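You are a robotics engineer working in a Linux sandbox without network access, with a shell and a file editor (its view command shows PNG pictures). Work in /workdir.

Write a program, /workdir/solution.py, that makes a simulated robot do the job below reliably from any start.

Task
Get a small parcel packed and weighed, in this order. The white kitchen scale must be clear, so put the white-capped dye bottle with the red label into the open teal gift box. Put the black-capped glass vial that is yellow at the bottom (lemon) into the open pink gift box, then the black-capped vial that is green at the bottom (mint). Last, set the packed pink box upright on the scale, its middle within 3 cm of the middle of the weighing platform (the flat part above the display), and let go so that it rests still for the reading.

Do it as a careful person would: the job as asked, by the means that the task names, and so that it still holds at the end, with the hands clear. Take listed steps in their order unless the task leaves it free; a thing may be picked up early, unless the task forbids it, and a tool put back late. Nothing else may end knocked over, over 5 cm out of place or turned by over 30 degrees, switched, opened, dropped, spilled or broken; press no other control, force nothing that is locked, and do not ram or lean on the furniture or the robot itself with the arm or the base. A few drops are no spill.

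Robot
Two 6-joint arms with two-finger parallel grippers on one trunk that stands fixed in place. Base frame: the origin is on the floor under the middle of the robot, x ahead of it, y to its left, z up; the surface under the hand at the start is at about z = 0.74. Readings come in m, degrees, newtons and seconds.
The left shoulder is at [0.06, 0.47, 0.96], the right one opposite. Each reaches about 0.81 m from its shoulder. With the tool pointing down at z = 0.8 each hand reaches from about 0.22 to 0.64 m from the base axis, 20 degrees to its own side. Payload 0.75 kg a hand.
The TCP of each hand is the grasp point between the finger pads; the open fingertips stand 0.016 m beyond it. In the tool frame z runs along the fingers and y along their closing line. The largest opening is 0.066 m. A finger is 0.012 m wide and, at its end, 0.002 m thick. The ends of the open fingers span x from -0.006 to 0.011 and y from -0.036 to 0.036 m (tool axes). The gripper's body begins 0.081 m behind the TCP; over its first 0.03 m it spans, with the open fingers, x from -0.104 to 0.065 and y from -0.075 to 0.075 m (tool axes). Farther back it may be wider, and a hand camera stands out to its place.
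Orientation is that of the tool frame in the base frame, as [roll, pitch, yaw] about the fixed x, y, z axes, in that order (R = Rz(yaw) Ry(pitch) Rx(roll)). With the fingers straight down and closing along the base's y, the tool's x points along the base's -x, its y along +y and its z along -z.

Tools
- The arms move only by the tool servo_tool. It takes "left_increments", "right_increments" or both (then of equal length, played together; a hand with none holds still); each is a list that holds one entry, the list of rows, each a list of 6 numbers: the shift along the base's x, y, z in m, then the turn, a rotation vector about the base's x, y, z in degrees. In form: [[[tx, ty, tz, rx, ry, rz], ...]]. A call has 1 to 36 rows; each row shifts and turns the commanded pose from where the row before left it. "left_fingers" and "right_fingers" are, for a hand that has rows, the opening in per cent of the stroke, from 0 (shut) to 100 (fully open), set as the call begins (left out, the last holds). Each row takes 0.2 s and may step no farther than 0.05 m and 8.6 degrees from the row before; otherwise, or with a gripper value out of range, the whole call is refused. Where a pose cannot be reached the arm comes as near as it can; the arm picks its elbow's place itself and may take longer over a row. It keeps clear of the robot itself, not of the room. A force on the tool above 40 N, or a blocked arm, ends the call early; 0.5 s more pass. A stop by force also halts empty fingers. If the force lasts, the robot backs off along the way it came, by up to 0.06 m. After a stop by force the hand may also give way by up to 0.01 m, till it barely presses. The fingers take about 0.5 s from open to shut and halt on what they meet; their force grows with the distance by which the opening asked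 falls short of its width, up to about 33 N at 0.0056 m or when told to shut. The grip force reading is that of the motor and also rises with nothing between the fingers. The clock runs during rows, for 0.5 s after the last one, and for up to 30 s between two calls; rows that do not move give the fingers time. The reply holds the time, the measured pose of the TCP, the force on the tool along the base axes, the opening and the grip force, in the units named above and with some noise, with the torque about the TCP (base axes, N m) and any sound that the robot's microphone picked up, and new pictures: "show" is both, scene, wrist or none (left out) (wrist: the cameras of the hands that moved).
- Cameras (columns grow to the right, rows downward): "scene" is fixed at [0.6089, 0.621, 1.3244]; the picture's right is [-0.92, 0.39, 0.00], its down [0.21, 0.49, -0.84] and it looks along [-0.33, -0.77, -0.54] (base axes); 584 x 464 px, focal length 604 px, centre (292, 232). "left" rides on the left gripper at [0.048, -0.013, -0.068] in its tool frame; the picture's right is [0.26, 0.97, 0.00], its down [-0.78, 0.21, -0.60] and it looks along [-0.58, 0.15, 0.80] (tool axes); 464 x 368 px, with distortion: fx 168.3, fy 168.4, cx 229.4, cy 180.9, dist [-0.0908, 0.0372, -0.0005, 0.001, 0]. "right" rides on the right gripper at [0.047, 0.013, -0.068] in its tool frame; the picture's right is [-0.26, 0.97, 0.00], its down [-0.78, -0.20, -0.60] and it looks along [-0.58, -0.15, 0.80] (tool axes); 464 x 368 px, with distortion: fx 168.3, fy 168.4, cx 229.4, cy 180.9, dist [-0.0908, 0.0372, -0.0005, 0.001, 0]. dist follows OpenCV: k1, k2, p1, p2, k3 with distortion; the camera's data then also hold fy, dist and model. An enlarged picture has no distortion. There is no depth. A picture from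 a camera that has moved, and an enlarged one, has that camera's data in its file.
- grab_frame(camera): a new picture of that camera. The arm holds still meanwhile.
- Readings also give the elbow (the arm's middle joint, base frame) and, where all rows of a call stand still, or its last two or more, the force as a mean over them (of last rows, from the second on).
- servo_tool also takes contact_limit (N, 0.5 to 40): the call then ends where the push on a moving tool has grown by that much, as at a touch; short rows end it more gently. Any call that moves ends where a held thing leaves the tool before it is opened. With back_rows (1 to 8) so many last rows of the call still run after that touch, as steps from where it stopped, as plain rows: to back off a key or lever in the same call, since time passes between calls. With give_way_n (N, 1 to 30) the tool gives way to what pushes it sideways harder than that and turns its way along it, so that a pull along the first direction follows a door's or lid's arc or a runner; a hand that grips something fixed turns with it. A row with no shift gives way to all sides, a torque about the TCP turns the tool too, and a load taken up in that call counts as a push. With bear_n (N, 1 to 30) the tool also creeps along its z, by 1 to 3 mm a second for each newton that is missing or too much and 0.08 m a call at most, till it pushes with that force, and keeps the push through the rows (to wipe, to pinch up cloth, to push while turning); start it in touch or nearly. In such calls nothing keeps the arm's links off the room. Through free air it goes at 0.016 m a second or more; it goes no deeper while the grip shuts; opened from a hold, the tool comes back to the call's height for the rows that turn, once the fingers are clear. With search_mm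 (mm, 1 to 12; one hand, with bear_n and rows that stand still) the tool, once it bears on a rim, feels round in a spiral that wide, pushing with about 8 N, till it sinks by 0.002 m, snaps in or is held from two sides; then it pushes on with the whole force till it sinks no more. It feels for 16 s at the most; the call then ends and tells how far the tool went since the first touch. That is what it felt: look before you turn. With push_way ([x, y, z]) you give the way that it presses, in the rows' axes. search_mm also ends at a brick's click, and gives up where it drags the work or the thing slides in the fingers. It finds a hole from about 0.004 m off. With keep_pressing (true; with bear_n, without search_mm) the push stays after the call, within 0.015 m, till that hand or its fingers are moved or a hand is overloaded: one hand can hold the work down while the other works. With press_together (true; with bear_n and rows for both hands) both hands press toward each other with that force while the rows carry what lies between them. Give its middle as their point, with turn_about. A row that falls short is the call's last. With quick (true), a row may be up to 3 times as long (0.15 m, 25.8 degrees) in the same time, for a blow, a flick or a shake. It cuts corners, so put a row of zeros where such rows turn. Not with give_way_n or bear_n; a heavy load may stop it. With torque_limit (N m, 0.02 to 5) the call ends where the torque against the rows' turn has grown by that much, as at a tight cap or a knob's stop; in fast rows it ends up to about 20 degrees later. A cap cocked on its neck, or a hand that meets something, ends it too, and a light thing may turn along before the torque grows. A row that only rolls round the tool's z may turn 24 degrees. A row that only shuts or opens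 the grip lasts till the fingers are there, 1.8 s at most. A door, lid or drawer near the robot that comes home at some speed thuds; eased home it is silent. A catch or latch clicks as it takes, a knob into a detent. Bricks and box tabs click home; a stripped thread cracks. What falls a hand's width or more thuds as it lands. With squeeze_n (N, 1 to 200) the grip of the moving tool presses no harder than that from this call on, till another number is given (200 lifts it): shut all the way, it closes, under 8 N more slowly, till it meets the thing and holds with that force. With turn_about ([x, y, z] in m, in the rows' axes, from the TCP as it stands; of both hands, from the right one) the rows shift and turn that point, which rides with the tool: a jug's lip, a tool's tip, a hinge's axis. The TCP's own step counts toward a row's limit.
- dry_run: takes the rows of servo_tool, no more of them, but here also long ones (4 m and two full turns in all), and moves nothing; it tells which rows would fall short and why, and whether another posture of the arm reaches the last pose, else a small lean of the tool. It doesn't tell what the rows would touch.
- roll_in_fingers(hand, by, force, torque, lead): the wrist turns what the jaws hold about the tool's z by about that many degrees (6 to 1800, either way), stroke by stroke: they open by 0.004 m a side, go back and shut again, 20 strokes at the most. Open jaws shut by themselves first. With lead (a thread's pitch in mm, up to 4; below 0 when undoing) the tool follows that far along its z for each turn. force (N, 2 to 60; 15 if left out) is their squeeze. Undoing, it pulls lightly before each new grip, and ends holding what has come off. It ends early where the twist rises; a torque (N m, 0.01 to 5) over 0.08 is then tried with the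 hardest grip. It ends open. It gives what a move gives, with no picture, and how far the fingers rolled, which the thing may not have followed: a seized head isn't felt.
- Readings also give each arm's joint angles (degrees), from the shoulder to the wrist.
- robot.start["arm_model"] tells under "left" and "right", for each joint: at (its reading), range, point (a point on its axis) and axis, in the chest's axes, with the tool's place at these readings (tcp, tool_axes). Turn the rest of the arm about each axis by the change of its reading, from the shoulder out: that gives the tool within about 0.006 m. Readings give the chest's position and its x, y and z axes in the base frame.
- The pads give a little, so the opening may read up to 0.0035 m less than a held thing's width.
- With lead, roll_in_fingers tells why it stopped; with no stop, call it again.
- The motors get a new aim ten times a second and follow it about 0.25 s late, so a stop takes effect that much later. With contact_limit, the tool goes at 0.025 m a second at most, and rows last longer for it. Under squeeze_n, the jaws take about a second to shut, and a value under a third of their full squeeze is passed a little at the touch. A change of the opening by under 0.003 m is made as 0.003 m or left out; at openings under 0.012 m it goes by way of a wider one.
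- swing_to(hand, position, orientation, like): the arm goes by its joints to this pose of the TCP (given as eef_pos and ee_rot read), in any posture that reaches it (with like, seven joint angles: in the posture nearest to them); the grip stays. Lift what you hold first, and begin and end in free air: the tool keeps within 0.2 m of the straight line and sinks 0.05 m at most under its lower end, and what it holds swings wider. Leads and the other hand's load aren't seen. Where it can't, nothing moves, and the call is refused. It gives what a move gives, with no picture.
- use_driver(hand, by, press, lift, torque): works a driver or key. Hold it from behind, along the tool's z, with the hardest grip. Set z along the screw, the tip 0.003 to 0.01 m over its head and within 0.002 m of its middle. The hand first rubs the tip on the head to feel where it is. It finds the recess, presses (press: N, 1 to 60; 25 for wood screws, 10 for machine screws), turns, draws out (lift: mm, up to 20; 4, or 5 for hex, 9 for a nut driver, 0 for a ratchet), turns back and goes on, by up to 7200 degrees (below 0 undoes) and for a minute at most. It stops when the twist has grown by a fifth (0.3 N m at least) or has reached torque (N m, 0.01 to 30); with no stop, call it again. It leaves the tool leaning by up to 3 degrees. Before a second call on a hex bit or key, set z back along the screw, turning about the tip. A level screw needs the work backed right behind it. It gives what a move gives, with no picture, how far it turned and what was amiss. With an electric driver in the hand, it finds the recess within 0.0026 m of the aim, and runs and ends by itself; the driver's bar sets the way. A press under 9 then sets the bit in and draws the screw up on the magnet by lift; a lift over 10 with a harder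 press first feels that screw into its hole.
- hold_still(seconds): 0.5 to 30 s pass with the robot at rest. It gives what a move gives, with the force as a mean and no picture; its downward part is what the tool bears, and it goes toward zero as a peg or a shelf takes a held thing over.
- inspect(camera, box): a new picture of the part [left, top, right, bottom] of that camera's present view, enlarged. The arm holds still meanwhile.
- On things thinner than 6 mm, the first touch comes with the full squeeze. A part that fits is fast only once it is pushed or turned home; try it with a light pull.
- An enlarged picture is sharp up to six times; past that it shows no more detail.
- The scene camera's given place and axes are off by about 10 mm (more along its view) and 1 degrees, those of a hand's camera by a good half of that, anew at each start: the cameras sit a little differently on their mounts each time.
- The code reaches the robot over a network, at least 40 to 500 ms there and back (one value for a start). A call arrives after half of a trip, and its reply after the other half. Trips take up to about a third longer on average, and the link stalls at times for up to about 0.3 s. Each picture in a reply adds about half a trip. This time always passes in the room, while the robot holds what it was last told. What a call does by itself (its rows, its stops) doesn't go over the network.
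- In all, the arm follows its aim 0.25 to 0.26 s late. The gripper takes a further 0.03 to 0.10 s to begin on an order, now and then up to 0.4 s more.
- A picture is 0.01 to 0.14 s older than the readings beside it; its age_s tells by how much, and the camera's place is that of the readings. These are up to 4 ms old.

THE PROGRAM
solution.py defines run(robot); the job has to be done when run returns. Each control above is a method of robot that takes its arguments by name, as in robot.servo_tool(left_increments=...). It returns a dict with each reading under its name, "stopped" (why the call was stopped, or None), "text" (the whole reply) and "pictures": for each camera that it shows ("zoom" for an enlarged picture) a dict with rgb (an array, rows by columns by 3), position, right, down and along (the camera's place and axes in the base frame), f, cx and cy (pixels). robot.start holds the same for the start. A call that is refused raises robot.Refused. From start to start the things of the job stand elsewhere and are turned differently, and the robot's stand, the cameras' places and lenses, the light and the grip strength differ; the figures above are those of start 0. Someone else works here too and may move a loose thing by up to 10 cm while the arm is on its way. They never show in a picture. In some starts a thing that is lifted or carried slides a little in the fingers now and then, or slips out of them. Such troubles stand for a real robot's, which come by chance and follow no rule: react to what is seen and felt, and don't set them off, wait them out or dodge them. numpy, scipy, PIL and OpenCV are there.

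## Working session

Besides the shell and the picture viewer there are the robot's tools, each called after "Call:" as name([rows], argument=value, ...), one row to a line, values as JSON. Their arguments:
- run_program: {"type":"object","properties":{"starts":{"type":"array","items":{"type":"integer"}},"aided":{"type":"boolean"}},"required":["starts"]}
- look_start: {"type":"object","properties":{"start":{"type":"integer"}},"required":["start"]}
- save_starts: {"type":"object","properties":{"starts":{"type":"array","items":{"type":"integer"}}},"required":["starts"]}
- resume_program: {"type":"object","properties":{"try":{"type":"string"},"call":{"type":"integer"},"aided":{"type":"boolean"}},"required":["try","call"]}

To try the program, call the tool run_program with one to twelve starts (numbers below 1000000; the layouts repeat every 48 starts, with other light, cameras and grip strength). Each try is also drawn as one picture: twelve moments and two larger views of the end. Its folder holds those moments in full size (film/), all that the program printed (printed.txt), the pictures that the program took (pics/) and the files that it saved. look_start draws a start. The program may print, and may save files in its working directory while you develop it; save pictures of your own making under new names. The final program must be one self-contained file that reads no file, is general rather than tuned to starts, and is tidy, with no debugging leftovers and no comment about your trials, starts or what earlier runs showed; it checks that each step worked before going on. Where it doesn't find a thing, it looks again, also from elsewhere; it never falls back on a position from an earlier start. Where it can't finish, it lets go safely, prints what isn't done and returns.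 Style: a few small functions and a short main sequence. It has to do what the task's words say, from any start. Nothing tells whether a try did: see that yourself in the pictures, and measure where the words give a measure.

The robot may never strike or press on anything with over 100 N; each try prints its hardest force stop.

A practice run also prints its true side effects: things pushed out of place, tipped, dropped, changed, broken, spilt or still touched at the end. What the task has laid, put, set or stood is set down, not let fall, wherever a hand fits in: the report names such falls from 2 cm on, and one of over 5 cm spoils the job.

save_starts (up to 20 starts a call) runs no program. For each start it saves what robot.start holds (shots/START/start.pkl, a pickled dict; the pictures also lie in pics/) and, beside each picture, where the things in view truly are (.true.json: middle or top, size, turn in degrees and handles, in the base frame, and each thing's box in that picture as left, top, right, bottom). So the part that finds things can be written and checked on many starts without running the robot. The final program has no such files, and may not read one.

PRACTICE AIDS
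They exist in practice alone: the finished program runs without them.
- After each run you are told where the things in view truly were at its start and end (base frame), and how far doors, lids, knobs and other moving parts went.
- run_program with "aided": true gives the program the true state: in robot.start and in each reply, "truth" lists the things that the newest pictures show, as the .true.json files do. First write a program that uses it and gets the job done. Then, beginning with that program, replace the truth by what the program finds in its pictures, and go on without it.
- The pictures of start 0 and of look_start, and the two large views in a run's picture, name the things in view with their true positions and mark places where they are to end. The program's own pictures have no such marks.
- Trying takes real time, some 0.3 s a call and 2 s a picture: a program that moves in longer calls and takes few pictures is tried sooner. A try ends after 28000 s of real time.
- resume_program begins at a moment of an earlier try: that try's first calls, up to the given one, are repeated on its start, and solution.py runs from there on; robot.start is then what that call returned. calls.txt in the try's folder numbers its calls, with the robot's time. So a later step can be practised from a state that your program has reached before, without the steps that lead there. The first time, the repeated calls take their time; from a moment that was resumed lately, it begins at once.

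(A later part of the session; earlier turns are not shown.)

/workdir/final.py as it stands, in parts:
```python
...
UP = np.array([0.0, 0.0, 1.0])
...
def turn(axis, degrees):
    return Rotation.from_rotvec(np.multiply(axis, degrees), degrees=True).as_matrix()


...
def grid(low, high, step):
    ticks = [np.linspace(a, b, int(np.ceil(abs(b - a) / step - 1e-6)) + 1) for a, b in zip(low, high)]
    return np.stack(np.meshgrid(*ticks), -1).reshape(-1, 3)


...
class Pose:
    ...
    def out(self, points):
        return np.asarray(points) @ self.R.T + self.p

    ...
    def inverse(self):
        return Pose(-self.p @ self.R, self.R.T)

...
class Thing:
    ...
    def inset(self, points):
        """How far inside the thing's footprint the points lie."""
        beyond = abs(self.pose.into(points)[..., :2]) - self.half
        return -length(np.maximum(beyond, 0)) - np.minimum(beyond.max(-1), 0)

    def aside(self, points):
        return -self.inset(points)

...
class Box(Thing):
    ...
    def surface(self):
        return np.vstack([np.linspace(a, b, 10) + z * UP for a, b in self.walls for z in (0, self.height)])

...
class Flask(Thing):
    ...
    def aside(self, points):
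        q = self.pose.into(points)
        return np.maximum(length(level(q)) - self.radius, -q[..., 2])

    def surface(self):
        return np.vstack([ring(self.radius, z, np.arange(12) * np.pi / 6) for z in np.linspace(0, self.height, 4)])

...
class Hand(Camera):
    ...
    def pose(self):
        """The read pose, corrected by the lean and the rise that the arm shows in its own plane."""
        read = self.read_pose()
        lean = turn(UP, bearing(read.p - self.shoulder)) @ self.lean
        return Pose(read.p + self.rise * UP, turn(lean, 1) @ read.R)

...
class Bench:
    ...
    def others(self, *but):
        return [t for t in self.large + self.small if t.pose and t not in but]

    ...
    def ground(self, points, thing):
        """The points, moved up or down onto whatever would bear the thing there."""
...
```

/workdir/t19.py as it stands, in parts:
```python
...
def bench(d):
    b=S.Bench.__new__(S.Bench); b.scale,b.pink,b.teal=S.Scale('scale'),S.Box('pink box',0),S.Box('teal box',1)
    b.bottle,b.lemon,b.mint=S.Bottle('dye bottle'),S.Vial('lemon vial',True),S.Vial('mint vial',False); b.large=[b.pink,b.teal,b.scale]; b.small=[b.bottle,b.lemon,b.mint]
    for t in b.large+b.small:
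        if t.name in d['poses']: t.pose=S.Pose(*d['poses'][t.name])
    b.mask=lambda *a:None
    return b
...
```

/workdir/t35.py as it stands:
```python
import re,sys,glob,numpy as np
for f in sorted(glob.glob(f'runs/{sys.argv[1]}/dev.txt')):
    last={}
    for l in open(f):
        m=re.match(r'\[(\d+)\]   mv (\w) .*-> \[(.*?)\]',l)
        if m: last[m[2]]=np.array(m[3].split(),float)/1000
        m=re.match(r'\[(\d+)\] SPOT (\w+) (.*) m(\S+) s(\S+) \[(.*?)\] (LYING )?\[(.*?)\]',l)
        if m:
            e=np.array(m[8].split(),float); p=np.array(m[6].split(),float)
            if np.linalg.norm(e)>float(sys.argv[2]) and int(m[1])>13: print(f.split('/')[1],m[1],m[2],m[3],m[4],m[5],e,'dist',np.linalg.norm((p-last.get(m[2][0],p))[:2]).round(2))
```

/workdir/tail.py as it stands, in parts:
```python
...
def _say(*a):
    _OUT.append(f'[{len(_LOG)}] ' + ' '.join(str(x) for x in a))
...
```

```bash
cd /workdir && cat > tail_mover.py <<'E'

# ---- dev: make remembered poses stale, as if things had been moved
_RNG, _DONE = [], set()
def _stale(b, thing, why):
    rng = _RNG[0]
    for _ in range(200):
        a, d = rng.uniform(0, 360), rng.uniform(.03, .10)
        p = thing.pose.p + turn(UP, a)[:, 0] * d
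        new = Pose(p, turn(UP, rng.uniform(-25, 25)) @ thing.pose.R)
        if thing in b.small:
            pts = new.out(thing.surface())
            ok = all(o.aside(pts).min() > .01 or (o is b.scale and o.inset(pts).min() > .01) for o in b.others(thing))
            new = Pose(b.ground(p[None], thing)[0], new.R)
        else:
            pts = new.out(grid([-thing.half[0], -thing.half[1], .01], [thing.half[0], thing.half[1], .01], .008))
            ok = all(o.aside(pts).min() > .005 for o in b.others(thing, *thing.contents))
        if ok and pts[:, 0].min() > .185:
            _say('PRINT STALE', why, thing.name, ((new.p - thing.pose.p) * 1000).round())
            for c in thing.contents: c.pose = new * thing.pose.inverse() * c.pose
            thing.pose = new
            return
_take, _put = take, put
def take(bench, thing, target):
    if not _RNG: _RNG.append(np.random.default_rng(int(bench.scale.pose.p.sum() * 1e7)))
    if ('take', thing) not in _DONE:
        _DONE.add(('take', thing)); u = _RNG[0].random()
        if u < .6: _stale(bench, thing, 'take')
        elif u < .85 and thing is not bench.bottle: _stale(bench, bench.pink, 'take-other')
    return _take(bench, thing, target)
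def put(bench, hand, target):
    if ('put', hand.load) not in _DONE:
        _DONE.add(('put', hand.load))
        if _RNG[0].random() < .6: _stale(bench, target, 'put')
    return _put(bench, hand, target)
E
cat final.py tail.py tail_mover.py > solution.py && python3 -m py_compile solution.py && echo ok
```

```text
ok
```

Call:
run_program(starts=[54,55,56,57,58,59,60,61,62,63], aided=true)

```text
start 54: the program ran to its end; ended at 199 s after 164 calls; force stops 0; side effects: none; picture: runs/015_start54/film.png
truly, at the start (base frame, m): red dye bottle middle [0.408, 0.2, 0.792], turned -90.0 degrees; gift box middle [0.609, 0.218, 0.788], turned 0.0 degrees; lemon scent vial middle [0.53, 0.07, 0.768], turned -90.0 degrees; gift box middle [0.386, 0.005, 0.788], turned -149.0 degrees; mint scent vial middle [0.47, -0.18, 0.768], turned -90.0 degrees; kitchen scale pan top [0.408, 0.2, 0.758], turned -90.0 degrees; vial cap middle [0.47, -0.18, 0.793], turned -90.0 degrees; red dye lid middle [0.408, 0.2, 0.833], turned to -0.0 degrees (shut 0.0, open 165.0); bottle cap middle [0.408, 0.2, 0.823], turned -90.0 degrees; vial cap middle [0.53, 0.07, 0.793], turned -90.0 degrees; kitchen scale tare button middle [0.304, 0.145, 0.759], slid to -0.0 (shut 0.0, open 0.002); kitchen scale middle [0.39, 0.2, 0.749], turned -90.0 degrees; spare cup middle [0.58, -0.21, 0.763], turned -90.0 degrees; stir stick middle [0.64, -0.09, 0.741], turned 70.0 degrees; spare cup middle [0.565, -0.31, 0.763], turned -90.0 degrees
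truly, at the end (base frame, m): red dye bottle middle [0.595, 0.212, 0.778], turned -32.0 degrees; gift box middle [0.609, 0.218, 0.788], turned 0.0 degrees; lemon scent vial middle [0.443, 0.2, 0.79], turned -54.0 degrees; gift box middle [0.414, 0.2, 0.806], turned -90.0 degrees; mint scent vial middle [0.395, 0.207, 0.79], turned 9.0 degrees; kitchen scale pan top [0.408, 0.2, 0.758], turned -90.0 degrees; vial cap middle [0.395, 0.207, 0.815], turned 9.0 degrees; vial cap middle [0.443, 0.2, 0.815], turned -54.0 degrees; kitchen scale tare button middle [0.304, 0.145, 0.759], slid to -0.0 (shut 0.0, open 0.002); kitchen scale middle [0.39, 0.2, 0.749], turned -90.0 degrees; measuring jug middle [0.565, -0.475, 0.812], turned -90.0 degrees
truly, parts that move: red dye lid turns from 0 (shut) to 165 (open) degrees: -0 at the start, -0 to -0 on the way, -0 at the end; kitchen scale tare button slides from 0 (shut) to 2 (open) mm: -0 at the start, -0 to -0 on the way, -0 at the end; mould lid turns from 0 (shut) to 172 (open) degrees: -0 at the start, -0 to -0 on the way, -0 at the end
Trying again: the mint vial isn't where it was
The parcel is packed and stands on the scale.

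start 55: the program ran to its end; ended at 194 s after 175 calls; force stops 0; side effects: none; picture: runs/015_start55/film.png
truly, at the start (base frame, m): red dye bottle middle [0.308, 0.15, 0.792], turned -90.0 degrees; gift box middle [0.493, 0.174, 0.788], turned 3.0 degrees; lemon scent vial middle [0.43, 0.02, 0.768], turned -90.0 degrees; gift box middle [0.281, -0.133, 0.788], turned 95.0 degrees; mint scent vial middle [0.37, -0.23, 0.768], turned -90.0 degrees; kitchen scale pan top [0.308, 0.15, 0.758], turned -90.0 degrees; red dye lid middle [0.308, 0.15, 0.833], turned to -0.0 degrees (shut 0.0, open 165.0); bottle cap middle [0.308, 0.15, 0.823], turned -90.0 degrees; vial cap middle [0.37, -0.23, 0.793], turned -90.0 degrees; kitchen scale middle [0.29, 0.15, 0.749], turned -90.0 degrees; vial cap middle [0.43, 0.02, 0.793], turned -90.0 degrees; kitchen scale tare button middle [0.204, 0.095, 0.759], slid to -0.0 (shut 0.0, open 0.002); spare cup middle [0.48, -0.26, 0.763], turned -90.0 degrees; spare cup middle [0.465, -0.36, 0.763], turned -90.0 degrees; stir stick middle [0.54, -0.14, 0.741], turned 70.0 degrees
truly, at the end (base frame, m): red dye bottle middle [0.51, 0.174, 0.778], turned -61.0 degrees; gift box middle [0.493, 0.174, 0.788], turned 3.0 degrees; lemon scent vial middle [0.348, 0.139, 0.79], turned -139.0 degrees; gift box middle [0.309, 0.148, 0.806], turned 86.0 degrees; mint scent vial middle [0.306, 0.145, 0.79], turned -169.0 degrees; kitchen scale pan top [0.308, 0.15, 0.758], turned -90.0 degrees; vial cap middle [0.306, 0.145, 0.815], turned -169.0 degrees; vial cap middle [0.348, 0.139, 0.815], turned -139.0 degrees; measuring jug middle [0.465, -0.525, 0.812], turned -90.0 degrees; kitchen scale middle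 [0.29, 0.15, 0.749], turned -90.0 degrees; spare cup middle [0.465, -0.36, 0.763], turned -90.0 degrees; spare cup middle [0.48, -0.26, 0.763], turned -90.0 degrees; red dye lid middle [0.509, 0.174, 0.819], turned to 0.0 degrees (shut 0.0, open 165.0); bottle cap middle [0.51, 0.174, 0.809], turned -61.0 degrees
truly, parts that move: red dye lid turns from 0 (shut) to 165 (open) degrees: -0 at the start, -0 to -0 on the way, 0 at the end; kitchen scale tare button slides from 0 (shut) to 2 (open) mm: -0 at the start, -0 to -0 on the way, -0 at the end; mould lid turns from 0 (shut) to 172 (open) degrees: -0 at the start, -0 to -0 on the way, -0 at the end
Trying again: the dye bottle isn't where it was
The parcel is packed and stands on the scale.

start 56: the program ran to its end; ended at 232 s after 159 calls; force stops 0; side effects: none; picture: runs/015_start56/film.png
truly, at the start (base frame, m): red dye bottle middle [0.308, 0.15, 0.792], turned -90.0 degrees; gift box middle [0.519, 0.247, 0.788], turned -38.0 degrees; lemon scent vial middle [0.43, 0.02, 0.768], turned -90.0 degrees; gift box middle [0.309, -0.076, 0.788], turned 113.0 degrees; mint scent vial middle [0.37, -0.23, 0.768], turned -90.0 degrees; kitchen scale pan top [0.308, 0.15, 0.758], turned -90.0 degrees; vial cap middle [0.43, 0.02, 0.793], turned -90.0 degrees; red dye lid middle [0.308, 0.15, 0.833], turned to -0.0 degrees (shut 0.0, open 165.0); bottle cap middle [0.308, 0.15, 0.823], turned -90.0 degrees; vial cap middle [0.37, -0.23, 0.793], turned -90.0 degrees; kitchen scale tare button middle [0.204, 0.095, 0.759], slid to -0.0 (shut 0.0, open 0.002); kitchen scale middle [0.29, 0.15, 0.749], turned -90.0 degrees; spare cup middle [0.48, -0.26, 0.763], turned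 -90.0 degrees; stir stick middle [0.54, -0.14, 0.741], turned 70.0 degrees; spare cup middle [0.465, -0.36, 0.763], turned -90.0 degrees; mould lid middle [0.682, -0.061, 0.774], turned to -0.0 degrees (shut 0.0, open 172.0)
truly, at the end (base frame, m): red dye bottle middle [0.53, 0.234, 0.778], turned -80.0 degrees; gift box middle [0.519, 0.247, 0.788], turned -38.0 degrees; lemon scent vial middle [0.3, 0.157, 0.79], turned -114.0 degrees; gift box middle [0.31, 0.148, 0.806], turned 92.0 degrees; mint scent vial middle [0.336, 0.14, 0.79], turned -166.0 degrees; kitchen scale pan top [0.308, 0.15, 0.758], turned -90.0 degrees; vial cap middle [0.3, 0.157, 0.815], turned -114.0 degrees; vial cap middle [0.336, 0.14, 0.815], turned -166.0 degrees; kitchen scale middle [0.29, 0.15, 0.749], turned -90.0 degrees; measuring jug middle [0.465, -0.525, 0.812], turned -90.0 degrees; spare cup middle [0.465, -0.36, 0.763], turned -90.0 degrees; kitchen scale tare button middle [0.204, 0.095, 0.759], slid to -0.0 (shut 0.0, open 0.002); spare cup middle [0.48, -0.26, 0.763], turned -90.0 degrees; red dye lid middle [0.53, 0.234, 0.819], turned to -0.0 degrees (shut 0.0, open 165.0); bottle cap middle [0.53, 0.234, 0.809], turned -80.0 degrees
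truly, parts that move: red dye lid turns from 0 (shut) to 165 (open) degrees: -0 at the start, -0 to -0 on the way, -0 at the end; kitchen scale tare button slides from 0 (shut) to 2 (open) mm: -0 at the start, -0 to -0 on the way, -0 at the end; mould lid turns from 0 (shut) to 172 (open) degrees: -0 at the start, -0 to -0 on the way, -0 at the end
Trying again: the mint vial has slipped out
The parcel is packed and stands on the scale.

start 57: the program ran to its end; ended at 231 s after 184 calls; force stops 0; side effects: none; picture: runs/015_start57/film.png
truly, at the start (base frame, m): red dye bottle middle [0.358, 0.15, 0.792], turned -90.0 degrees; gift box middle [0.636, 0.146, 0.788], turned 1.0 degrees; lemon scent vial middle [0.48, 0.02, 0.768], turned -90.0 degrees; gift box middle [0.344, -0.058, 0.788], turned 141.0 degrees; mint scent vial middle [0.42, -0.23, 0.768], turned -90.0 degrees; kitchen scale pan top [0.358, 0.15, 0.758], turned -90.0 degrees; red dye lid middle [0.358, 0.15, 0.833], turned to -0.0 degrees (shut 0.0, open 165.0); bottle cap middle [0.358, 0.15, 0.823], turned -90.0 degrees; vial cap middle [0.42, -0.23, 0.793], turned -90.0 degrees; vial cap middle [0.48, 0.02, 0.793], turned -90.0 degrees; kitchen scale tare button middle [0.254, 0.095, 0.759], slid to -0.0 (shut 0.0, open 0.002); kitchen scale middle [0.34, 0.15, 0.749], turned -90.0 degrees; spare cup middle [0.53, -0.26, 0.763], turned -90.0 degrees; stir stick middle [0.59, -0.14, 0.741], turned 70.0 degrees; spare cup middle [0.515, -0.36, 0.763], turned -90.0 degrees
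truly, at the end (base frame, m): red dye bottle middle [0.628, 0.146, 0.778], turned -3.0 degrees; gift box middle [0.636, 0.146, 0.788], turned 1.0 degrees; lemon scent vial middle [0.367, 0.177, 0.79], turned -61.0 degrees; gift box middle [0.362, 0.149, 0.806], turned 171.0 degrees; mint scent vial middle [0.363, 0.132, 0.79], turned -50.0 degrees; kitchen scale pan top [0.358, 0.15, 0.758], turned -90.0 degrees; vial cap middle [0.367, 0.177, 0.815], turned -61.0 degrees; vial cap middle [0.363, 0.132, 0.815], turned -50.0 degrees; kitchen scale middle [0.34, 0.15, 0.749], turned -90.0 degrees; measuring jug middle [0.515, -0.525, 0.812], turned -90.0 degrees; kitchen scale tare button middle [0.254, 0.095, 0.759], slid to -0.0 (shut 0.0, open 0.002); spare cup middle [0.515, -0.36, 0.763], turned -90.0 degrees; spare cup middle [0.53, -0.26, 0.763], turned -90.0 degrees
truly, parts that move: red dye lid turns from 0 (shut) to 165 (open) degrees: -0 at the start, -0 to 0.3 on the way, -0 at the end; kitchen scale tare button slides from 0 (shut) to 2 (open) mm: -0 at the start, -0 to -0 on the way, -0 at the end; mould lid turns from 0 (shut) to 172 (open) degrees: -0 at the start, -0 to -0 on the way, -0 at the end
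Trying again: the teal box isn't where it was
The parcel is packed and stands on the scale.

start 58: the program ran to its end; ended at 209 s after 148 calls; force stops 0; side effects: none; picture: runs/015_start58/film.png
truly, at the start (base frame, m): red dye bottle middle [0.358, 0.15, 0.792], turned -90.0 degrees; gift box middle [0.681, 0.149, 0.788], turned 173.0 degrees; lemon scent vial middle [0.48, 0.02, 0.768], turned -90.0 degrees; gift box middle [0.371, -0.052, 0.788], turned 96.0 degrees; mint scent vial middle [0.42, -0.23, 0.768], turned -90.0 degrees; kitchen scale pan top [0.358, 0.15, 0.758], turned -90.0 degrees; red dye lid middle [0.358, 0.15, 0.833], turned to -0.0 degrees (shut 0.0, open 165.0); bottle cap middle [0.358, 0.15, 0.823], turned -90.0 degrees; kitchen scale middle [0.34, 0.15, 0.749], turned -90.0 degrees; kitchen scale tare button middle [0.254, 0.095, 0.759], slid to -0.0 (shut 0.0, open 0.002); vial cap middle [0.42, -0.23, 0.793], turned -90.0 degrees; vial cap middle [0.48, 0.02, 0.793], turned -90.0 degrees; spare cup middle [0.53, -0.26, 0.763], turned -90.0 degrees; stir stick middle [0.59, -0.14, 0.741], turned 70.0 degrees; spare cup middle [0.515, -0.36, 0.763], turned -90.0 degrees
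truly, at the end (base frame, m): red dye bottle middle [0.69, 0.153, 0.778], turned 2.0 degrees; gift box middle [0.681, 0.149, 0.788], turned 173.0 degrees; lemon scent vial middle [0.353, 0.16, 0.79], turned -88.0 degrees; gift box middle [0.359, 0.15, 0.806], turned 98.0 degrees; mint scent vial middle [0.354, 0.128, 0.79], turned -38.0 degrees; kitchen scale pan top [0.358, 0.15, 0.758], turned -90.0 degrees; vial cap middle [0.353, 0.16, 0.815], turned -88.0 degrees; vial cap middle [0.354, 0.128, 0.815], turned -38.0 degrees; kitchen scale middle [0.34, 0.15, 0.749], turned -90.0 degrees; kitchen scale tare button middle [0.254, 0.095, 0.759], slid to -0.0 (shut 0.0, open 0.002); measuring jug middle [0.515, -0.525, 0.812], turned -90.0 degrees; spare cup middle [0.515, -0.36, 0.763], turned -90.0 degrees; spare cup middle [0.53, -0.26, 0.763], turned -90.0 degrees
truly, parts that move: red dye lid turns from 0 (shut) to 165 (open) degrees: -0 at the start, -0 to 0.1 on the way, -0 at the end; kitchen scale tare button slides from 0 (shut) to 2 (open) mm: -0 at the start, -0 to -0 on the way, -0 at the end; mould lid turns from 0 (shut) to 172 (open) degrees: -0 at the start, -0 to -0 on the way, -0 at the end
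The parcel is packed and stands on the scale.

start 59: the program ran to its end; ended at 178 s after 145 calls; force stops 0; side effects: none; picture: runs/015_start59/film.png
truly, at the start (base frame, m): red dye bottle middle [0.408, 0.1, 0.792], turned -90.0 degrees; gift box middle [0.626, 0.156, 0.788], turned 57.0 degrees; lemon scent vial middle [0.53, -0.03, 0.768], turned -90.0 degrees; gift box middle [0.371, -0.11, 0.788], turned -71.0 degrees; mint scent vial middle [0.47, -0.28, 0.768], turned -90.0 degrees; kitchen scale pan top [0.408, 0.1, 0.758], turned -90.0 degrees; red dye lid middle [0.408, 0.1, 0.833], turned to -0.0 degrees (shut 0.0, open 165.0); bottle cap middle [0.408, 0.1, 0.823], turned -90.0 degrees; kitchen scale tare button middle [0.304, 0.045, 0.759], slid to -0.0 (shut 0.0, open 0.002); kitchen scale middle [0.39, 0.1, 0.749], turned -90.0 degrees; vial cap middle [0.47, -0.28, 0.793], turned -90.0 degrees; vial cap middle [0.53, -0.03, 0.793], turned -90.0 degrees
truly, at the end (base frame, m): red dye bottle middle [0.608, 0.147, 0.778], turned -47.0 degrees; gift box middle [0.626, 0.156, 0.788], turned 57.0 degrees; lemon scent vial middle [0.402, 0.122, 0.79], turned -45.0 degrees; gift box middle [0.408, 0.108, 0.806], turned -1.0 degrees; mint scent vial middle [0.409, 0.088, 0.79], turned -25.0 degrees; kitchen scale pan top [0.408, 0.1, 0.758], turned -90.0 degrees; vial cap middle [0.402, 0.122, 0.815], turned -45.0 degrees; vial cap middle [0.409, 0.088, 0.815], turned -25.0 degrees; spare cup middle [0.565, -0.41, 0.763], turned -90.0 degrees; measuring jug middle [0.565, -0.575, 0.812], turned -90.0 degrees; kitchen scale middle [0.39, 0.1, 0.749], turned -90.0 degrees
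truly, parts that move: red dye lid turns from 0 (shut) to 165 (open) degrees: -0 at the start, -0 to -0 on the way, -0 at the end; kitchen scale tare button slides from 0 (shut) to 2 (open) mm: -0 at the start, -0 to -0 on the way, -0 at the end; mould lid turns from 0 (shut) to 172 (open) degrees: -0 at the start, -0 to -0 on the way, -0 at the end
The parcel is packed and stands on the scale.

start 60: the program ran to its end; ended at 217 s after 158 calls; force stops 0; side effects: none; picture: runs/015_start60/film.png
truly, at the start (base frame, m): red dye bottle middle [0.358, 0.2, 0.792], turned -90.0 degrees; gift box middle [0.637, 0.189, 0.788], turned -83.0 degrees; lemon scent vial middle [0.48, 0.07, 0.768], turned -90.0 degrees; gift box middle [0.331, -0.041, 0.788], turned 137.0 degrees; mint scent vial middle [0.42, -0.18, 0.768], turned -90.0 degrees; kitchen scale pan top [0.358, 0.2, 0.758], turned -90.0 degrees; red dye lid middle [0.358, 0.2, 0.833], turned to -0.0 degrees (shut 0.0, open 165.0); bottle cap middle [0.358, 0.2, 0.823], turned -90.0 degrees; kitchen scale middle [0.34, 0.2, 0.749], turned -90.0 degrees; vial cap middle [0.42, -0.18, 0.793], turned -90.0 degrees; vial cap middle [0.48, 0.07, 0.793], turned -90.0 degrees; kitchen scale tare button middle [0.254, 0.145, 0.759], slid to -0.0 (shut 0.0, open 0.002); spare cup middle [0.53, -0.21, 0.763], turned -90.0 degrees; spare cup middle [0.515, -0.31, 0.763], turned -90.0 degrees; stir stick middle [0.59, -0.09, 0.741], turned 70.0 degrees
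truly, at the end (base frame, m): red dye bottle middle [0.621, 0.195, 0.778], turned -10.0 degrees; gift box middle [0.637, 0.189, 0.788], turned -83.0 degrees; lemon scent vial middle [0.357, 0.192, 0.79], turned -50.0 degrees; gift box middle [0.355, 0.195, 0.806], turned 177.0 degrees; mint scent vial middle [0.347, 0.229, 0.79], turned -39.0 degrees; kitchen scale pan top [0.358, 0.2, 0.758], turned -90.0 degrees; vial cap middle [0.347, 0.229, 0.815], turned -39.0 degrees; vial cap middle [0.357, 0.192, 0.815], turned -50.0 degrees; kitchen scale middle [0.34, 0.2, 0.749], turned -90.0 degrees; kitchen scale tare button middle [0.254, 0.145, 0.759], slid to -0.0 (shut 0.0, open 0.002); measuring jug middle [0.515, -0.475, 0.812], turned -90.0 degrees; spare cup middle [0.515, -0.31, 0.763], turned -90.0 degrees
truly, parts that move: red dye lid turns from 0 (shut) to 165 (open) degrees: -0 at the start, -0 to -0 on the way, -0 at the end; kitchen scale tare button slides from 0 (shut) to 2 (open) mm: -0 at the start, -0 to -0 on the way, -0 at the end; mould lid turns from 0 (shut) to 172 (open) degrees: -0 at the start, -0 to -0 on the way, -0 at the end
Trying again: the dye bottle has moved
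The parcel is packed and stands on the scale.

start 61: the program ran to its end; ended at 262 s after 175 calls; force stops 0; side effects: none; picture: runs/015_start61/film.png
truly, at the start (base frame, m): red dye bottle middle [0.358, 0.15, 0.792], turned -90.0 degrees; gift box middle [0.546, 0.195, 0.788], turned -107.0 degrees; lemon scent vial middle [0.48, 0.02, 0.768], turned -90.0 degrees; gift box middle [0.311, -0.058, 0.788], turned 134.0 degrees; mint scent vial middle [0.42, -0.23, 0.768], turned -90.0 degrees; kitchen scale pan top [0.358, 0.15, 0.758], turned -90.0 degrees; red dye lid middle [0.358, 0.15, 0.833], turned to -0.0 degrees (shut 0.0, open 165.0); bottle cap middle [0.358, 0.15, 0.823], turned -90.0 degrees; vial cap middle [0.42, -0.23, 0.793], turned -90.0 degrees; vial cap middle [0.48, 0.02, 0.793], turned -90.0 degrees; kitchen scale middle [0.34, 0.15, 0.749], turned -90.0 degrees; kitchen scale tare button middle [0.254, 0.095, 0.759], slid to -0.0 (shut 0.0, open 0.002); spare cup middle [0.53, -0.26, 0.763], turned -90.0 degrees; stir stick middle [0.59, -0.14, 0.741], turned 70.0 degrees; spare cup middle [0.515, -0.36, 0.763], turned -90.0 degrees
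truly, at the end (base frame, m): red dye bottle middle [0.53, 0.198, 0.778], turned -61.0 degrees; gift box middle [0.546, 0.195, 0.788], turned -107.0 degrees; lemon scent vial middle [0.381, 0.174, 0.79], turned -132.0 degrees; gift box middle [0.37, 0.147, 0.806], turned 172.0 degrees; mint scent vial middle [0.364, 0.134, 0.79], turned -51.0 degrees; kitchen scale pan top [0.358, 0.15, 0.758], turned -90.0 degrees; vial cap middle [0.381, 0.174, 0.815], turned -132.0 degrees; vial cap middle [0.364, 0.134, 0.815], turned -51.0 degrees; kitchen scale middle [0.34, 0.15, 0.749], turned -90.0 degrees; kitchen scale tare button middle [0.254, 0.095, 0.759], slid to -0.0 (shut 0.0, open 0.002); measuring jug middle [0.515, -0.525, 0.812], turned -90.0 degrees; spare cup middle [0.515, -0.36, 0.763], turned -90.0 degrees; red dye lid middle [0.53, 0.198, 0.819], turned to -0.0 degrees (shut 0.0, open 165.0); bottle cap middle [0.53, 0.198, 0.809], turned -61.0 degrees; spare cup middle [0.53, -0.26, 0.763], turned -90.0 degrees
truly, parts that move: red dye lid turns from 0 (shut) to 165 (open) degrees: -0 at the start, -0 to -0 on the way, -0 at the end; kitchen scale tare button slides from 0 (shut) to 2 (open) mm: -0 at the start, -0 to -0 on the way, -0 at the end; mould lid turns from 0 (shut) to 172 (open) degrees: -0 at the start, -0 to -0 on the way, -0 at the end
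Trying again: the mint vial isn't where it was
The parcel is packed and stands on the scale.

start 62: the program ran to its end; ended at 237 s after 148 calls; force stops 0; side effects: none; picture: runs/015_start62/film.png
truly, at the start (base frame, m): red dye bottle middle [0.358, 0.15, 0.792], turned -90.0 degrees; gift box middle [0.56, 0.241, 0.788], turned 128.0 degrees; lemon scent vial middle [0.48, 0.02, 0.768], turned -90.0 degrees; gift box middle [0.312, -0.077, 0.788], turned 8.0 degrees; mint scent vial middle [0.42, -0.23, 0.768], turned -90.0 degrees; kitchen scale pan top [0.358, 0.15, 0.758], turned -90.0 degrees; red dye lid middle [0.358, 0.15, 0.833], turned to -0.0 degrees (shut 0.0, open 165.0); bottle cap middle [0.358, 0.15, 0.823], turned -90.0 degrees; kitchen scale middle [0.34, 0.15, 0.749], turned -90.0 degrees; kitchen scale tare button middle [0.254, 0.095, 0.759], slid to -0.0 (shut 0.0, open 0.002); vial cap middle [0.42, -0.23, 0.793], turned -90.0 degrees; vial cap middle [0.48, 0.02, 0.793], turned -90.0 degrees; spare cup middle [0.53, -0.26, 0.763], turned -90.0 degrees; stir stick middle [0.59, -0.14, 0.741], turned 70.0 degrees
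truly, at the end (base frame, m): red dye bottle middle [0.552, 0.25, 0.778], turned -90.0 degrees; gift box middle [0.56, 0.241, 0.788], turned 128.0 degrees; lemon scent vial middle [0.355, 0.139, 0.79], turned -126.0 degrees; gift box middle [0.363, 0.146, 0.806], turned 7.0 degrees; mint scent vial middle [0.383, 0.158, 0.79], turned -101.0 degrees; kitchen scale pan top [0.358, 0.15, 0.758], turned -90.0 degrees; vial cap middle [0.383, 0.158, 0.815], turned -101.0 degrees; vial cap middle [0.355, 0.139, 0.815], turned -126.0 degrees; kitchen scale middle [0.34, 0.15, 0.749], turned -90.0 degrees; measuring jug middle [0.515, -0.525, 0.812], turned -90.0 degrees; kitchen scale tare button middle [0.254, 0.095, 0.759], slid to -0.0 (shut 0.0, open 0.002); spare cup middle [0.515, -0.36, 0.763], turned -90.0 degrees; red dye lid middle [0.552, 0.25, 0.819], turned to -0.0 degrees (shut 0.0, open 165.0); bottle cap middle [0.552, 0.25, 0.809], turned -90.0 degrees; spare cup middle [0.53, -0.26, 0.763], turned -90.0 degrees
truly, parts that move: red dye lid turns from 0 (shut) to 165 (open) degrees: -0 at the start, -0 to 0.6 on the way, -0 at the end; kitchen scale tare button slides from 0 (shut) to 2 (open) mm: -0 at the start, -0 to -0 on the way, -0 at the end; mould lid turns from 0 (shut) to 172 (open) degrees: -0 at the start, -0 to -0 on the way, -0 at the end
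The parcel is packed and stands on the scale.

start 63: the program ran to its end; ended at 202 s after 138 calls; force stops 0; side effects: none; picture: runs/015_start63/film.png
truly, at the start (base frame, m): red dye bottle middle [0.408, 0.15, 0.792], turned -90.0 degrees; gift box middle [0.61, 0.274, 0.788], turned 60.0 degrees; lemon scent vial middle [0.53, 0.02, 0.768], turned -90.0 degrees; gift box middle [0.382, -0.048, 0.788], turned 122.0 degrees; mint scent vial middle [0.47, -0.23, 0.768], turned -90.0 degrees; kitchen scale pan top [0.408, 0.15, 0.758], turned -90.0 degrees; vial cap middle [0.47, -0.23, 0.793], turned -90.0 degrees; red dye lid middle [0.408, 0.15, 0.833], turned to -0.0 degrees (shut 0.0, open 165.0); bottle cap middle [0.408, 0.15, 0.823], turned -90.0 degrees; kitchen scale tare button middle [0.304, 0.095, 0.759], slid to -0.0 (shut 0.0, open 0.002); vial cap middle [0.53, 0.02, 0.793], turned -90.0 degrees; kitchen scale middle [0.39, 0.15, 0.749], turned -90.0 degrees; spare cup middle [0.58, -0.26, 0.763], turned -90.0 degrees; stir stick middle [0.64, -0.14, 0.741], turned 70.0 degrees; spare cup middle [0.565, -0.36, 0.763], turned -90.0 degrees
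truly, at the end (base frame, m): red dye bottle middle [0.6, 0.282, 0.778], turned -80.0 degrees; gift box middle [0.61, 0.274, 0.788], turned 60.0 degrees; lemon scent vial middle [0.409, 0.171, 0.79], turned -49.0 degrees; gift box middle [0.41, 0.158, 0.806], turned 174.0 degrees; mint scent vial middle [0.408, 0.133, 0.79], turned -28.0 degrees; kitchen scale pan top [0.408, 0.15, 0.758], turned -90.0 degrees; vial cap middle [0.409, 0.171, 0.815], turned -49.0 degrees; vial cap middle [0.408, 0.133, 0.815], turned -28.0 degrees; kitchen scale middle [0.39, 0.15, 0.749], turned -90.0 degrees; kitchen scale tare button middle [0.304, 0.095, 0.759], slid to -0.0 (shut 0.0, open 0.002); measuring jug middle [0.565, -0.525, 0.812], turned -90.0 degrees; spare cup middle [0.565, -0.36, 0.763], turned -90.0 degrees
truly, parts that move: red dye lid turns from 0 (shut) to 165 (open) degrees: -0 at the start, -0 to -0 on the way, -0 at the end; kitchen scale tare button slides from 0 (shut) to 2 (open) mm: -0 at the start, -0 to -0 on the way, -0 at the end; mould lid turns from 0 (shut) to 172 (open) degrees: -0 at the start, -0 to -0 on the way, -0 at the end
The parcel is packed and stands on the scale.
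```

```bash
cd /workdir && for d in runs/015*; do echo "== $d"; grep -E 'PRINT (STALE|Try)|SPOT.*None' $d/dev.txt | sed 's/PRINT //; s/Trying again: //' | cut -c1-60 | tr '\n' '|' ; echo; done; python3 t35.py '015*' 22
```

```text
== runs/015_start54
[23] STALE put teal box [ 1. 35.  0.]|[40] STALE take-other pink box [-69.   2.   0.]|[53] STALE put pink box [ 45. -76.   0.]|[56] SPOT left pink box None|[74] STALE take mint vial [ 49.  25. -17.]|[83] SPOT right mint vial None|[83] the mint vial isn't where it was|[93] SPOT right mint vial None|[108] STALE put pink box [-34. -16.   0.]|[127] STALE take pink box [ 19. -25.   0.]|[140] STALE put scale [-7. 84.  0.]|
== runs/015_start55
[10] SPOT right scale None|[13] STALE take dye bottle [ 39. -30.  -2.]|[21] SPOT left dye bottle None|[21] the dye bottle isn't where it was|[33] SPOT left dye bottle None|[48] STALE put teal box [63. 26.  0.]|[51] SPOT left teal box None|[80] STALE put pink box [75. 21.  0.]|[83] SPOT right pink box None|[110] STALE put pink box [68. 66.  0.]|[113] SPOT right pink box None|[137] STALE take pink box [-21.  64.   0.]|[157] SPOT scene scale None|
== runs/015_start56
[12] STALE take dye bottle [ 1. 49.  6.]|[41] STALE take lemon vial [-30.  -4.  14.]|[55] STALE put pink box [39. 38.  0.]|[73] STALE take mint vial [-67.  39.   9.]|[88] the mint vial has slipped out|[121] STALE take-other pink box [ 10. -32.   0.]|[137] STALE put scale [30.  8.  0.]|
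== runs/015_start57
[4] SPOT scene teal box None|[12] STALE take dye bottle [-48.  -0.  -1.]|[24] STALE put teal box [75.  2.  0.]|[29] SPOT left teal box None|[30] SPOT scene teal box None|[30] the teal box isn't where it was|[64] SPOT scene teal box None|[78] STALE take-other pink box [ 80. -49.   0.]|[83] SPOT right pink box None|[92] STALE put pink box [68. 19.  0.]|[95] SPOT right pink box None|[113] STALE take mint vial [-34.  -3.   4.]|[125] STALE put pink box [-78.  26.   0.]|[128] SPOT right pink box None|[147] STALE take pink box [-62.  -6.   0.]|
== runs/015_start58
[46] STALE take lemon vial [-25.  59.  -7.]|[60] STALE put pink box [ 30. -35.   0.]|[80] STALE take mint vial [-75. -13.  -2.]|[93] STALE put pink box [22. 33.  0.]|
== runs/015_start59
[24] STALE put teal box [ 8. 69.  0.]|[42] STALE take lemon vial [ 9. 38. 12.]|[78] STALE take-other pink box [-79.  38.   0.]|[109] STALE take pink box [  7. -42.   0.]|
== runs/015_start60
[12] STALE take dye bottle [-72.  19.  20.]|[20] the dye bottle has moved|[50] STALE take-other pink box [-38. -30.   0.]|[63] STALE put pink box [ 31. -13.   0.]|[66] SPOT left pink box None|[87] STALE take mint vial [ 69. -37.  24.]|[122] STALE take pink box [29. 22.  0.]|
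== runs/015_start61
[12] STALE take dye bottle [-21.  25.  -0.]|[23] STALE put teal box [43. 21.  0.]|[26] SPOT left teal box None|[41] STALE take lemon vial [ 20. -46.   0.]|[57] STALE put pink box [-21.  22.   0.]|[60] SPOT right pink box None|[81] STALE take mint vial [68. 20.  0.]|[90] SPOT right mint vial None|[90] the mint vial isn't where it was|[102] SPOT right mint vial None|[135] STALE take pink box [47.  7.  0.]|
== runs/015_start62
[42] STALE take-other pink box [ 50. -33.   0.]|[54] STALE put pink box [-12. -98.   0.]|[57] SPOT left pink box None|[76] STALE take mint vial [-34.  -3.   3.]|[123] STALE put scale [ 21. -31.   0.]|
== runs/015_start63
[12] STALE take dye bottle [-77. -49.  -7.]|[99] STALE take pink box [-34.  -3.   0.]|
015_start57 15 left pink box 0.94 0.50 [-23.  -7.  -7.] dist 0.21
015_start57 43 left teal box 0.98 0.61 [-16. -18.  -4.] dist 0.28
015_start61 81 right lemon vial 0.73 1.00 [ 14. -18.  -4.] dist 0.07
```

```bash
cd /workdir && tr(){ awk -F'[][]' -v a=$2 -v b=$3 '$2>=a && $2<=b' runs/$1/dev.txt | cut -c1-150; }; echo 54; tr 015_start54 74 97; echo 55; tr 015_start55 13 37
```

```text
54
[74]  fit left lemon vial m0.98 s1.00 True [ 0.409 -0.009  0.738] err [ 8. 12. -4.] tilt [-0.2 -0.7] yaw0
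[74] SPOT left lemon vial m0.98 s1.00 [ 0.409 -0.009  0.738] [ 8. 12. -4.]
[74] PRINT STALE take mint vial [ 49.  25. -17.]
[74] PLAN mint vial right head24 tilt20 2.2s
[75]   mv l [-184.5  371.9   50.2] 59d  -> [ 201.5  400.2 1018.4] F [ 9. -6.  4.] gap 0.035 t96 
[76]   mv r [279.2 232.5 -63.5] 30d  -> [ 476.9 -168.2  933. ] F [-13. -11.  -1.] gap 0.0661 t99 
[77]   mv r [0. 0. 0.] 0d 66.66666666666666 -> [ 477.9 -167.5  933.4] F [-9. -8.  1.] gap 0.0441 t100 
[79]  fit right mint vial m0.06 s1.00 True [ 0.528 -0.143  0.74 ] err [58. 37.  1.] tilt [0. 0.] yaw-0
[79]  search mint vial 0.12 [0.74, 0.24, 0.17, 0.16] 0.1s
[79]  fit right mint vial m0.97 s1.00 None [ 0.471 -0.18   0.738] err [ 1.  0. -1.] tilt [-0.6 -0.1] yaw0
[80]  fit right mint vial m0.29 s1.00 False [ 0.49  -0.019  0.741] err [ 19. 161.   2.] tilt [-1.7  0.7] yaw-0
[80]  search mint vial 0.12 [0.65, 0.35, 0.27, 0.25] 0.7s
[81]  fit right mint vial m0.50 s1.00 False [ 0.535 -0.19   0.752] err [ 36.  -3. -16.] tilt [-55.8  13.2] yaw167
[82]  fit right mint vial m0.39 s1.00 True [ 0.663 -0.055  0.751] err [181.  99. -17.] tilt [-24.3 -51.9] yaw65
[83]  fit right mint vial m0.49 s0.38 None [ 0.457 -0.048  0.75 ] err [-39. 117. -18.] tilt [-49.7 -28.6] yaw30
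[83] SPOT right mint vial None
[83] PRINT Trying again: the mint vial isn't where it was
[84]  fit right pink box m0.81 s0.35 True [0.391 0.009 0.74 ] err [5. 4. 0.] tilt [-0.5  0.3] yaw29
[84] SPOT right pink box m0.81 s0.35 [0.391 0.009 0.74 ] [5. 4. 0.]
[85]  fit right mint vial m0.08 s1.00 True [ 0.53  -0.142  0.74 ] err [60. 38.  1.] tilt [0. 0.] yaw0
[85]  search mint vial 0.12 [0.75, 0.26, 0.16, 0.15] 0.1s
[85]  fit right mint vial m0.99 s1.00 None [ 0.47  -0.18   0.738] err [ 0.  1. -1.] tilt [-0.2  0.3] yaw-0
[86]  fit right mint vial m0.14 s1.00 False [ 0.494 -0.028  0.74 ] err [ 24. 152.   1.] tilt [-0.2  0.1] yaw-0
[86]  search mint vial 0.12 [0.65, 0.32, 0.29, 0.25] 0.7s
[87]  fit right mint vial m0.49 s1.00 False [ 0.535 -0.192  0.752] err [ 36.  -5. -16.] tilt [-55.5  14.2] yaw165
[88]  fit right mint vial m0.38 s1.00 True [ 0.663 -0.055  0.752] err [181.  98. -17.] tilt [-24.2 -51.9] yaw65
[89]  fit right mint vial m0.56 s0.38 None [ 0.457 -0.049  0.751] err [-38. 117. -17.] tilt [-49.8 -28.3] yaw-150
[89]  search mint vial 0.3 [0.74, 0.71, 0.41, 0.39] 0.4s
[89]  fit right mint vial m0.99 s1.00 None [ 0.471 -0.18   0.738] err [ 0.  1. -1.] tilt [-0.4  0.2] yaw0
[89]  fit right mint vial m0.99 s1.00 None [ 0.471 -0.18   0.738] err [ 0.  1. -1.] tilt [-0.4  0.2] yaw0
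[90]  fit right mint vial m0.34 s1.00 True [ 0.79  -0.181  0.742] err [319.  -1.   3.] tilt [-0.1 -0. ] yaw-0
[90]  search mint vial 0.3 [0.65, 0.62, 0.42, 0.42] 3.5s
[91]  fit right mint vial m0.47 s1.00 False [ 0.535 -0.191  0.751] err [ 36.  -4. -16.] tilt [-55.5  14.3] yaw166
[92]  fit right mint vial m0.43 s1.00 False [ 0.535 -0.171  0.751] err [ 36.   4. -17.] tilt [-56.5  -9.5] yaw-171
[93]  fit right mint vial m0.43 s0.81 False [0.611 0.158 0.749] err [112. 336. -18.] tilt [-57.1  -4.1] yaw-176
[93] SPOT right mint vial None
[94]  fit scene pink box m0.81 s0.82 True [0.391 0.019 0.739] err [ 4. 15. -1.] tilt [-1.3  1.2] yaw31
[94] SPOT scene pink box m0.81 s0.82 [0.391 0.019 0.739] [ 4. 15. -1.]
[95]  fit scene mint vial m0.19 s1.00 False [ 0.506 -0.165  0.741] err [36. 17.  2.] tilt [0.3 3.6] yaw0
[95]  search mint vial 0.12 [0.64, 0.25, 0.21, 0.17] 0.1s
[96]  fit scene mint vial m1.00 s1.00 True [ 0.474 -0.165  0.738] err [ 3. 15. -1.] tilt [-1.1  0.4] yaw7
[96] SPOT scene mint vial m1.00 s1.00 [ 0.474 -0.165  0.738] [ 3. 15. -1.]
[96] PLAN mint vial right head24 tilt16 2.2s
[97]   mv r [-41.9 -13.6   5.6] 3d  -> [ 439.4 -178.   927.6] F [14. 11. -2.] gap 0.0441 t114 
55
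[13]  fit left pink box m0.90 s0.65 True [ 0.274 -0.138  0.721] err [ -7.  -5. -19.] tilt [-0.3  0.2] yaw0
[13] SPOT left pink box m0.90 s0.65 [ 0.274 -0.138  0.721] [ -7.  -5. -19.]
[13]  fit left teal box m0.94 s0.80 True [0.506 0.172 0.745] err [11. -4.  6.] tilt [-2.2 -1.5] yaw-1
[13] SPOT left teal box m0.94 s0.80 [0.506 0.172 0.745] [11. -4.  6.]
[13]  fit left scale m1.00 s0.46 None [0.3   0.161 0.74 ] err [10. 11.  0.] tilt [-1.5 -1.2] yaw-4
[13] SPOT left scale m1.00 s0.46 [0.3   0.161 0.74 ] [10. 11.  0.]
[13] LEAN left [-2.6  0.   0. ] 2.1 mount [ 2.9 -2.4 -2.5]
[13]  fit left pink box m0.92 s0.65 True [ 0.267 -0.143  0.733] err [-13.  -9.  -6.] tilt [0.4 1.3] yaw1
[13] SPOT left pink box m0.92 s0.65 [ 0.267 -0.143  0.733] [-13.  -9.  -6.]
[13]  fit left teal box m0.94 s0.80 True [0.498 0.166 0.742] err [ 5. -8.  2.] tilt [-0.3 -0.3] yaw-0
[13] SPOT left teal box m0.94 s0.80 [0.498 0.166 0.742] [ 5. -8.  2.]
[13]  fit left scale m1.00 s0.46 None [0.292 0.154 0.743] err [2. 4. 3.] tilt [-0.1  0.1] yaw-4
[13] SPOT left scale m1.00 s0.46 [0.292 0.154 0.743] [2. 4. 3.]
[13] PRINT STALE take dye bottle [ 39. -30.  -2.]
[13] PLAN dye bottle left head-48 tilt4 0.9s
[14]   mv l [ 21.8 -52.  -38.2] 20d  -> [349.2 112.9 936.8] F [-9. 12. -4.] gap 0.066 t23 
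[15]   mv l [0. 0. 0.] 0d 78.78787878787878 -> [349.2 112.4 936.9] F [-7.  7.  0.] gap 0.0521 t24 
[16]  fit left teal box m0.97 s0.64 True [0.501 0.164 0.74 ] err [  8. -10.   0.] tilt [-0.1  0.1] yaw-1
[16] SPOT left teal box m0.97 s0.64 [0.501 0.164 0.74 ] [  8. -10.   0.]
[16]  fit left scale m1.00 s0.41 None [0.294 0.153 0.743] err [4. 3. 3.] tilt [0. 0.] yaw-4
[16] SPOT left scale m1.00 s0.41 [0.294 0.153 0.743] [4. 3. 3.]
[17]  fit left dye bottle m0.19 s1.00 False [0.376 0.13  0.757] err [ 68. -20.   4.] tilt [-0.2 -0.6] yaw0
[17]  search dye bottle 0.12 [0.23, 0.22, 0.21, 0.19] 0.1s
[18]  fit left dye bottle m0.27 s0.24 None [0.454 0.228 0.743] err [146.  78. -10.] tilt [ 0.1 -0.2] yaw0
[18]  fit left dye bottle m0.22 s1.00 False [0.236 0.065 0.74 ] err [-72. -85. -13.] tilt [-0. -0.] yaw0
[18]  fit left dye bottle m0.65 s1.00 False [0.312 0.152 0.761] err [4. 2. 7.] tilt [0.3 0.6] yaw-0
[18]  search dye bottle 0.12 [0.47, 0.34, 0.3, 0.26] 0.7s
[19]  fit left dye bottle m0.20 s1.00 False [0.422 0.103 0.756] err [113.  -9. -36.] tilt [-1.7 57.3] yaw-88
[20]  fit left dye bottle m0.16 s0.84 False [0.274 0.048 0.755] err [-72. -94. -37.] tilt [-56.1  11.6] yaw168
[21]  fit left dye bottle m0.24 s1.00 False [0.288 0.155 0.773] err [ 18.   5. -19.] tilt [57.3 -0.3] yaw180
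[21] SPOT left dye bottle None
[21] PRINT Trying again: the dye bottle isn't where it was
[22]  fit left teal box m0.98 s0.64 True [0.501 0.164 0.739] err [ 8. -9. -0.] tilt [-0.   0.3] yaw-1
[22] SPOT left teal box m0.98 s0.64 [0.501 0.164 0.739] [ 8. -9. -0.]
[23]  fit left dye bottle m0.14 s1.00 False [0.375 0.124 0.758] err [ 67. -26.   5.] tilt [-0.  -0.1] yaw0
[23]  search dye bottle 0.12 [0.25, 0.25, 0.2, 0.18] 0.1s
[24]  fit left dye bottle m0.24 s0.24 None [0.455 0.228 0.743] err [147.  78. -10.] tilt [-0.1  0. ] yaw-0
[24]  fit left dye bottle m0.64 s1.00 False [0.312 0.152 0.76 ] err [4. 2. 7.] tilt [0.3 0.6] yaw-0
[24]  search dye bottle 0.12 [0.46, 0.33, 0.3, 0.26] 0.8s
[25]  fit left dye bottle m0.18 s0.34 None [0.472 0.136 0.759] err [131. -34. -33.] tilt [-49.1 -29.5] yaw31
[26]  fit left dye bottle m0.18 s0.88 False [0.279 0.051 0.755] err [-67. -94. -37.] tilt [-56.8   7.5] yaw172
[27]  fit left dye bottle m0.20 s1.00 True [0.388 0.163 0.773] err [ 41.   8. -18.] tilt [-56.8  -7.4] yaw-173
[27]  search dye bottle 0.3 [0.35, 0.33, 0.32, 0.3] 0.4s
[28]  fit left dye bottle m0.44 s1.00 True [ 0.693 -0.193  0.74 ] err [ 386. -342.  -13.] tilt [0.6 0.3] yaw-0
[29]  fit left dye bottle m0.39 s0.79 True [ 0.23  -0.155  0.739] err [ -79. -305.  -15.] tilt [-1.2  0.3] yaw0
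[30]  fit left dye bottle m0.16 s1.00 False [ 0.224 -0.042  0.74 ] err [ -84. -192.  -13.] tilt [-0.2  0.1] yaw-0
[30]  search dye bottle 0.3 [0.42, 0.42, 0.41, 0.37] 5.8s
[31]  fit left dye bottle m0.31 s1.00 False [ 0.418 -0.046  0.756] err [ 133. -165.  -36.] tilt [33.9 46.2] yaw-126
[32]  fit left dye bottle m0.23 s1.00 False [ 0.202 -0.097  0.755] err [ -90. -212.  -37.] tilt [24.4 51.9] yaw-115
[33]  fit left dye bottle m0.32 s1.00 True [0.703 0.369 0.756] err [433. 229. -36.] tilt [55.6 14. ] yaw14
[33] SPOT left dye bottle None
[34]  fit scene teal box m0.86 s1.00 True [0.488 0.166 0.73 ] err [-3. -8. -9.] tilt [1.9 0.7] yaw3
[34] SPOT scene teal box m0.86 s1.00 [0.488 0.166 0.73 ] [-3. -8. -9.]
[35]  fit scene dye bottle m0.27 s1.00 True [0.332 0.13  0.758] err [ 25. -21.   5.] tilt [ 1.2 -0. ] yaw-0
[35]  search dye bottle 0.12 [0.65, 0.31, 0.26, 0.25] 0.1s
[36]  fit scene dye bottle m0.91 s0.90 True [0.309 0.139 0.759] err [  2. -11.   6.] tilt [0.7 0.2] yaw0
[36] SPOT scene dye bottle m0.91 s0.90 [0.309 0.139 0.759] [  2. -11.   6.]
[36] PLAN dye bottle left head-48 tilt8 0.8s
[37]   mv l [-47.7  36.5   1. ] 3d  -> [303.  146.3 930.9] F [ 10. -13.  -0.] gap 0.0521 t38 
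```

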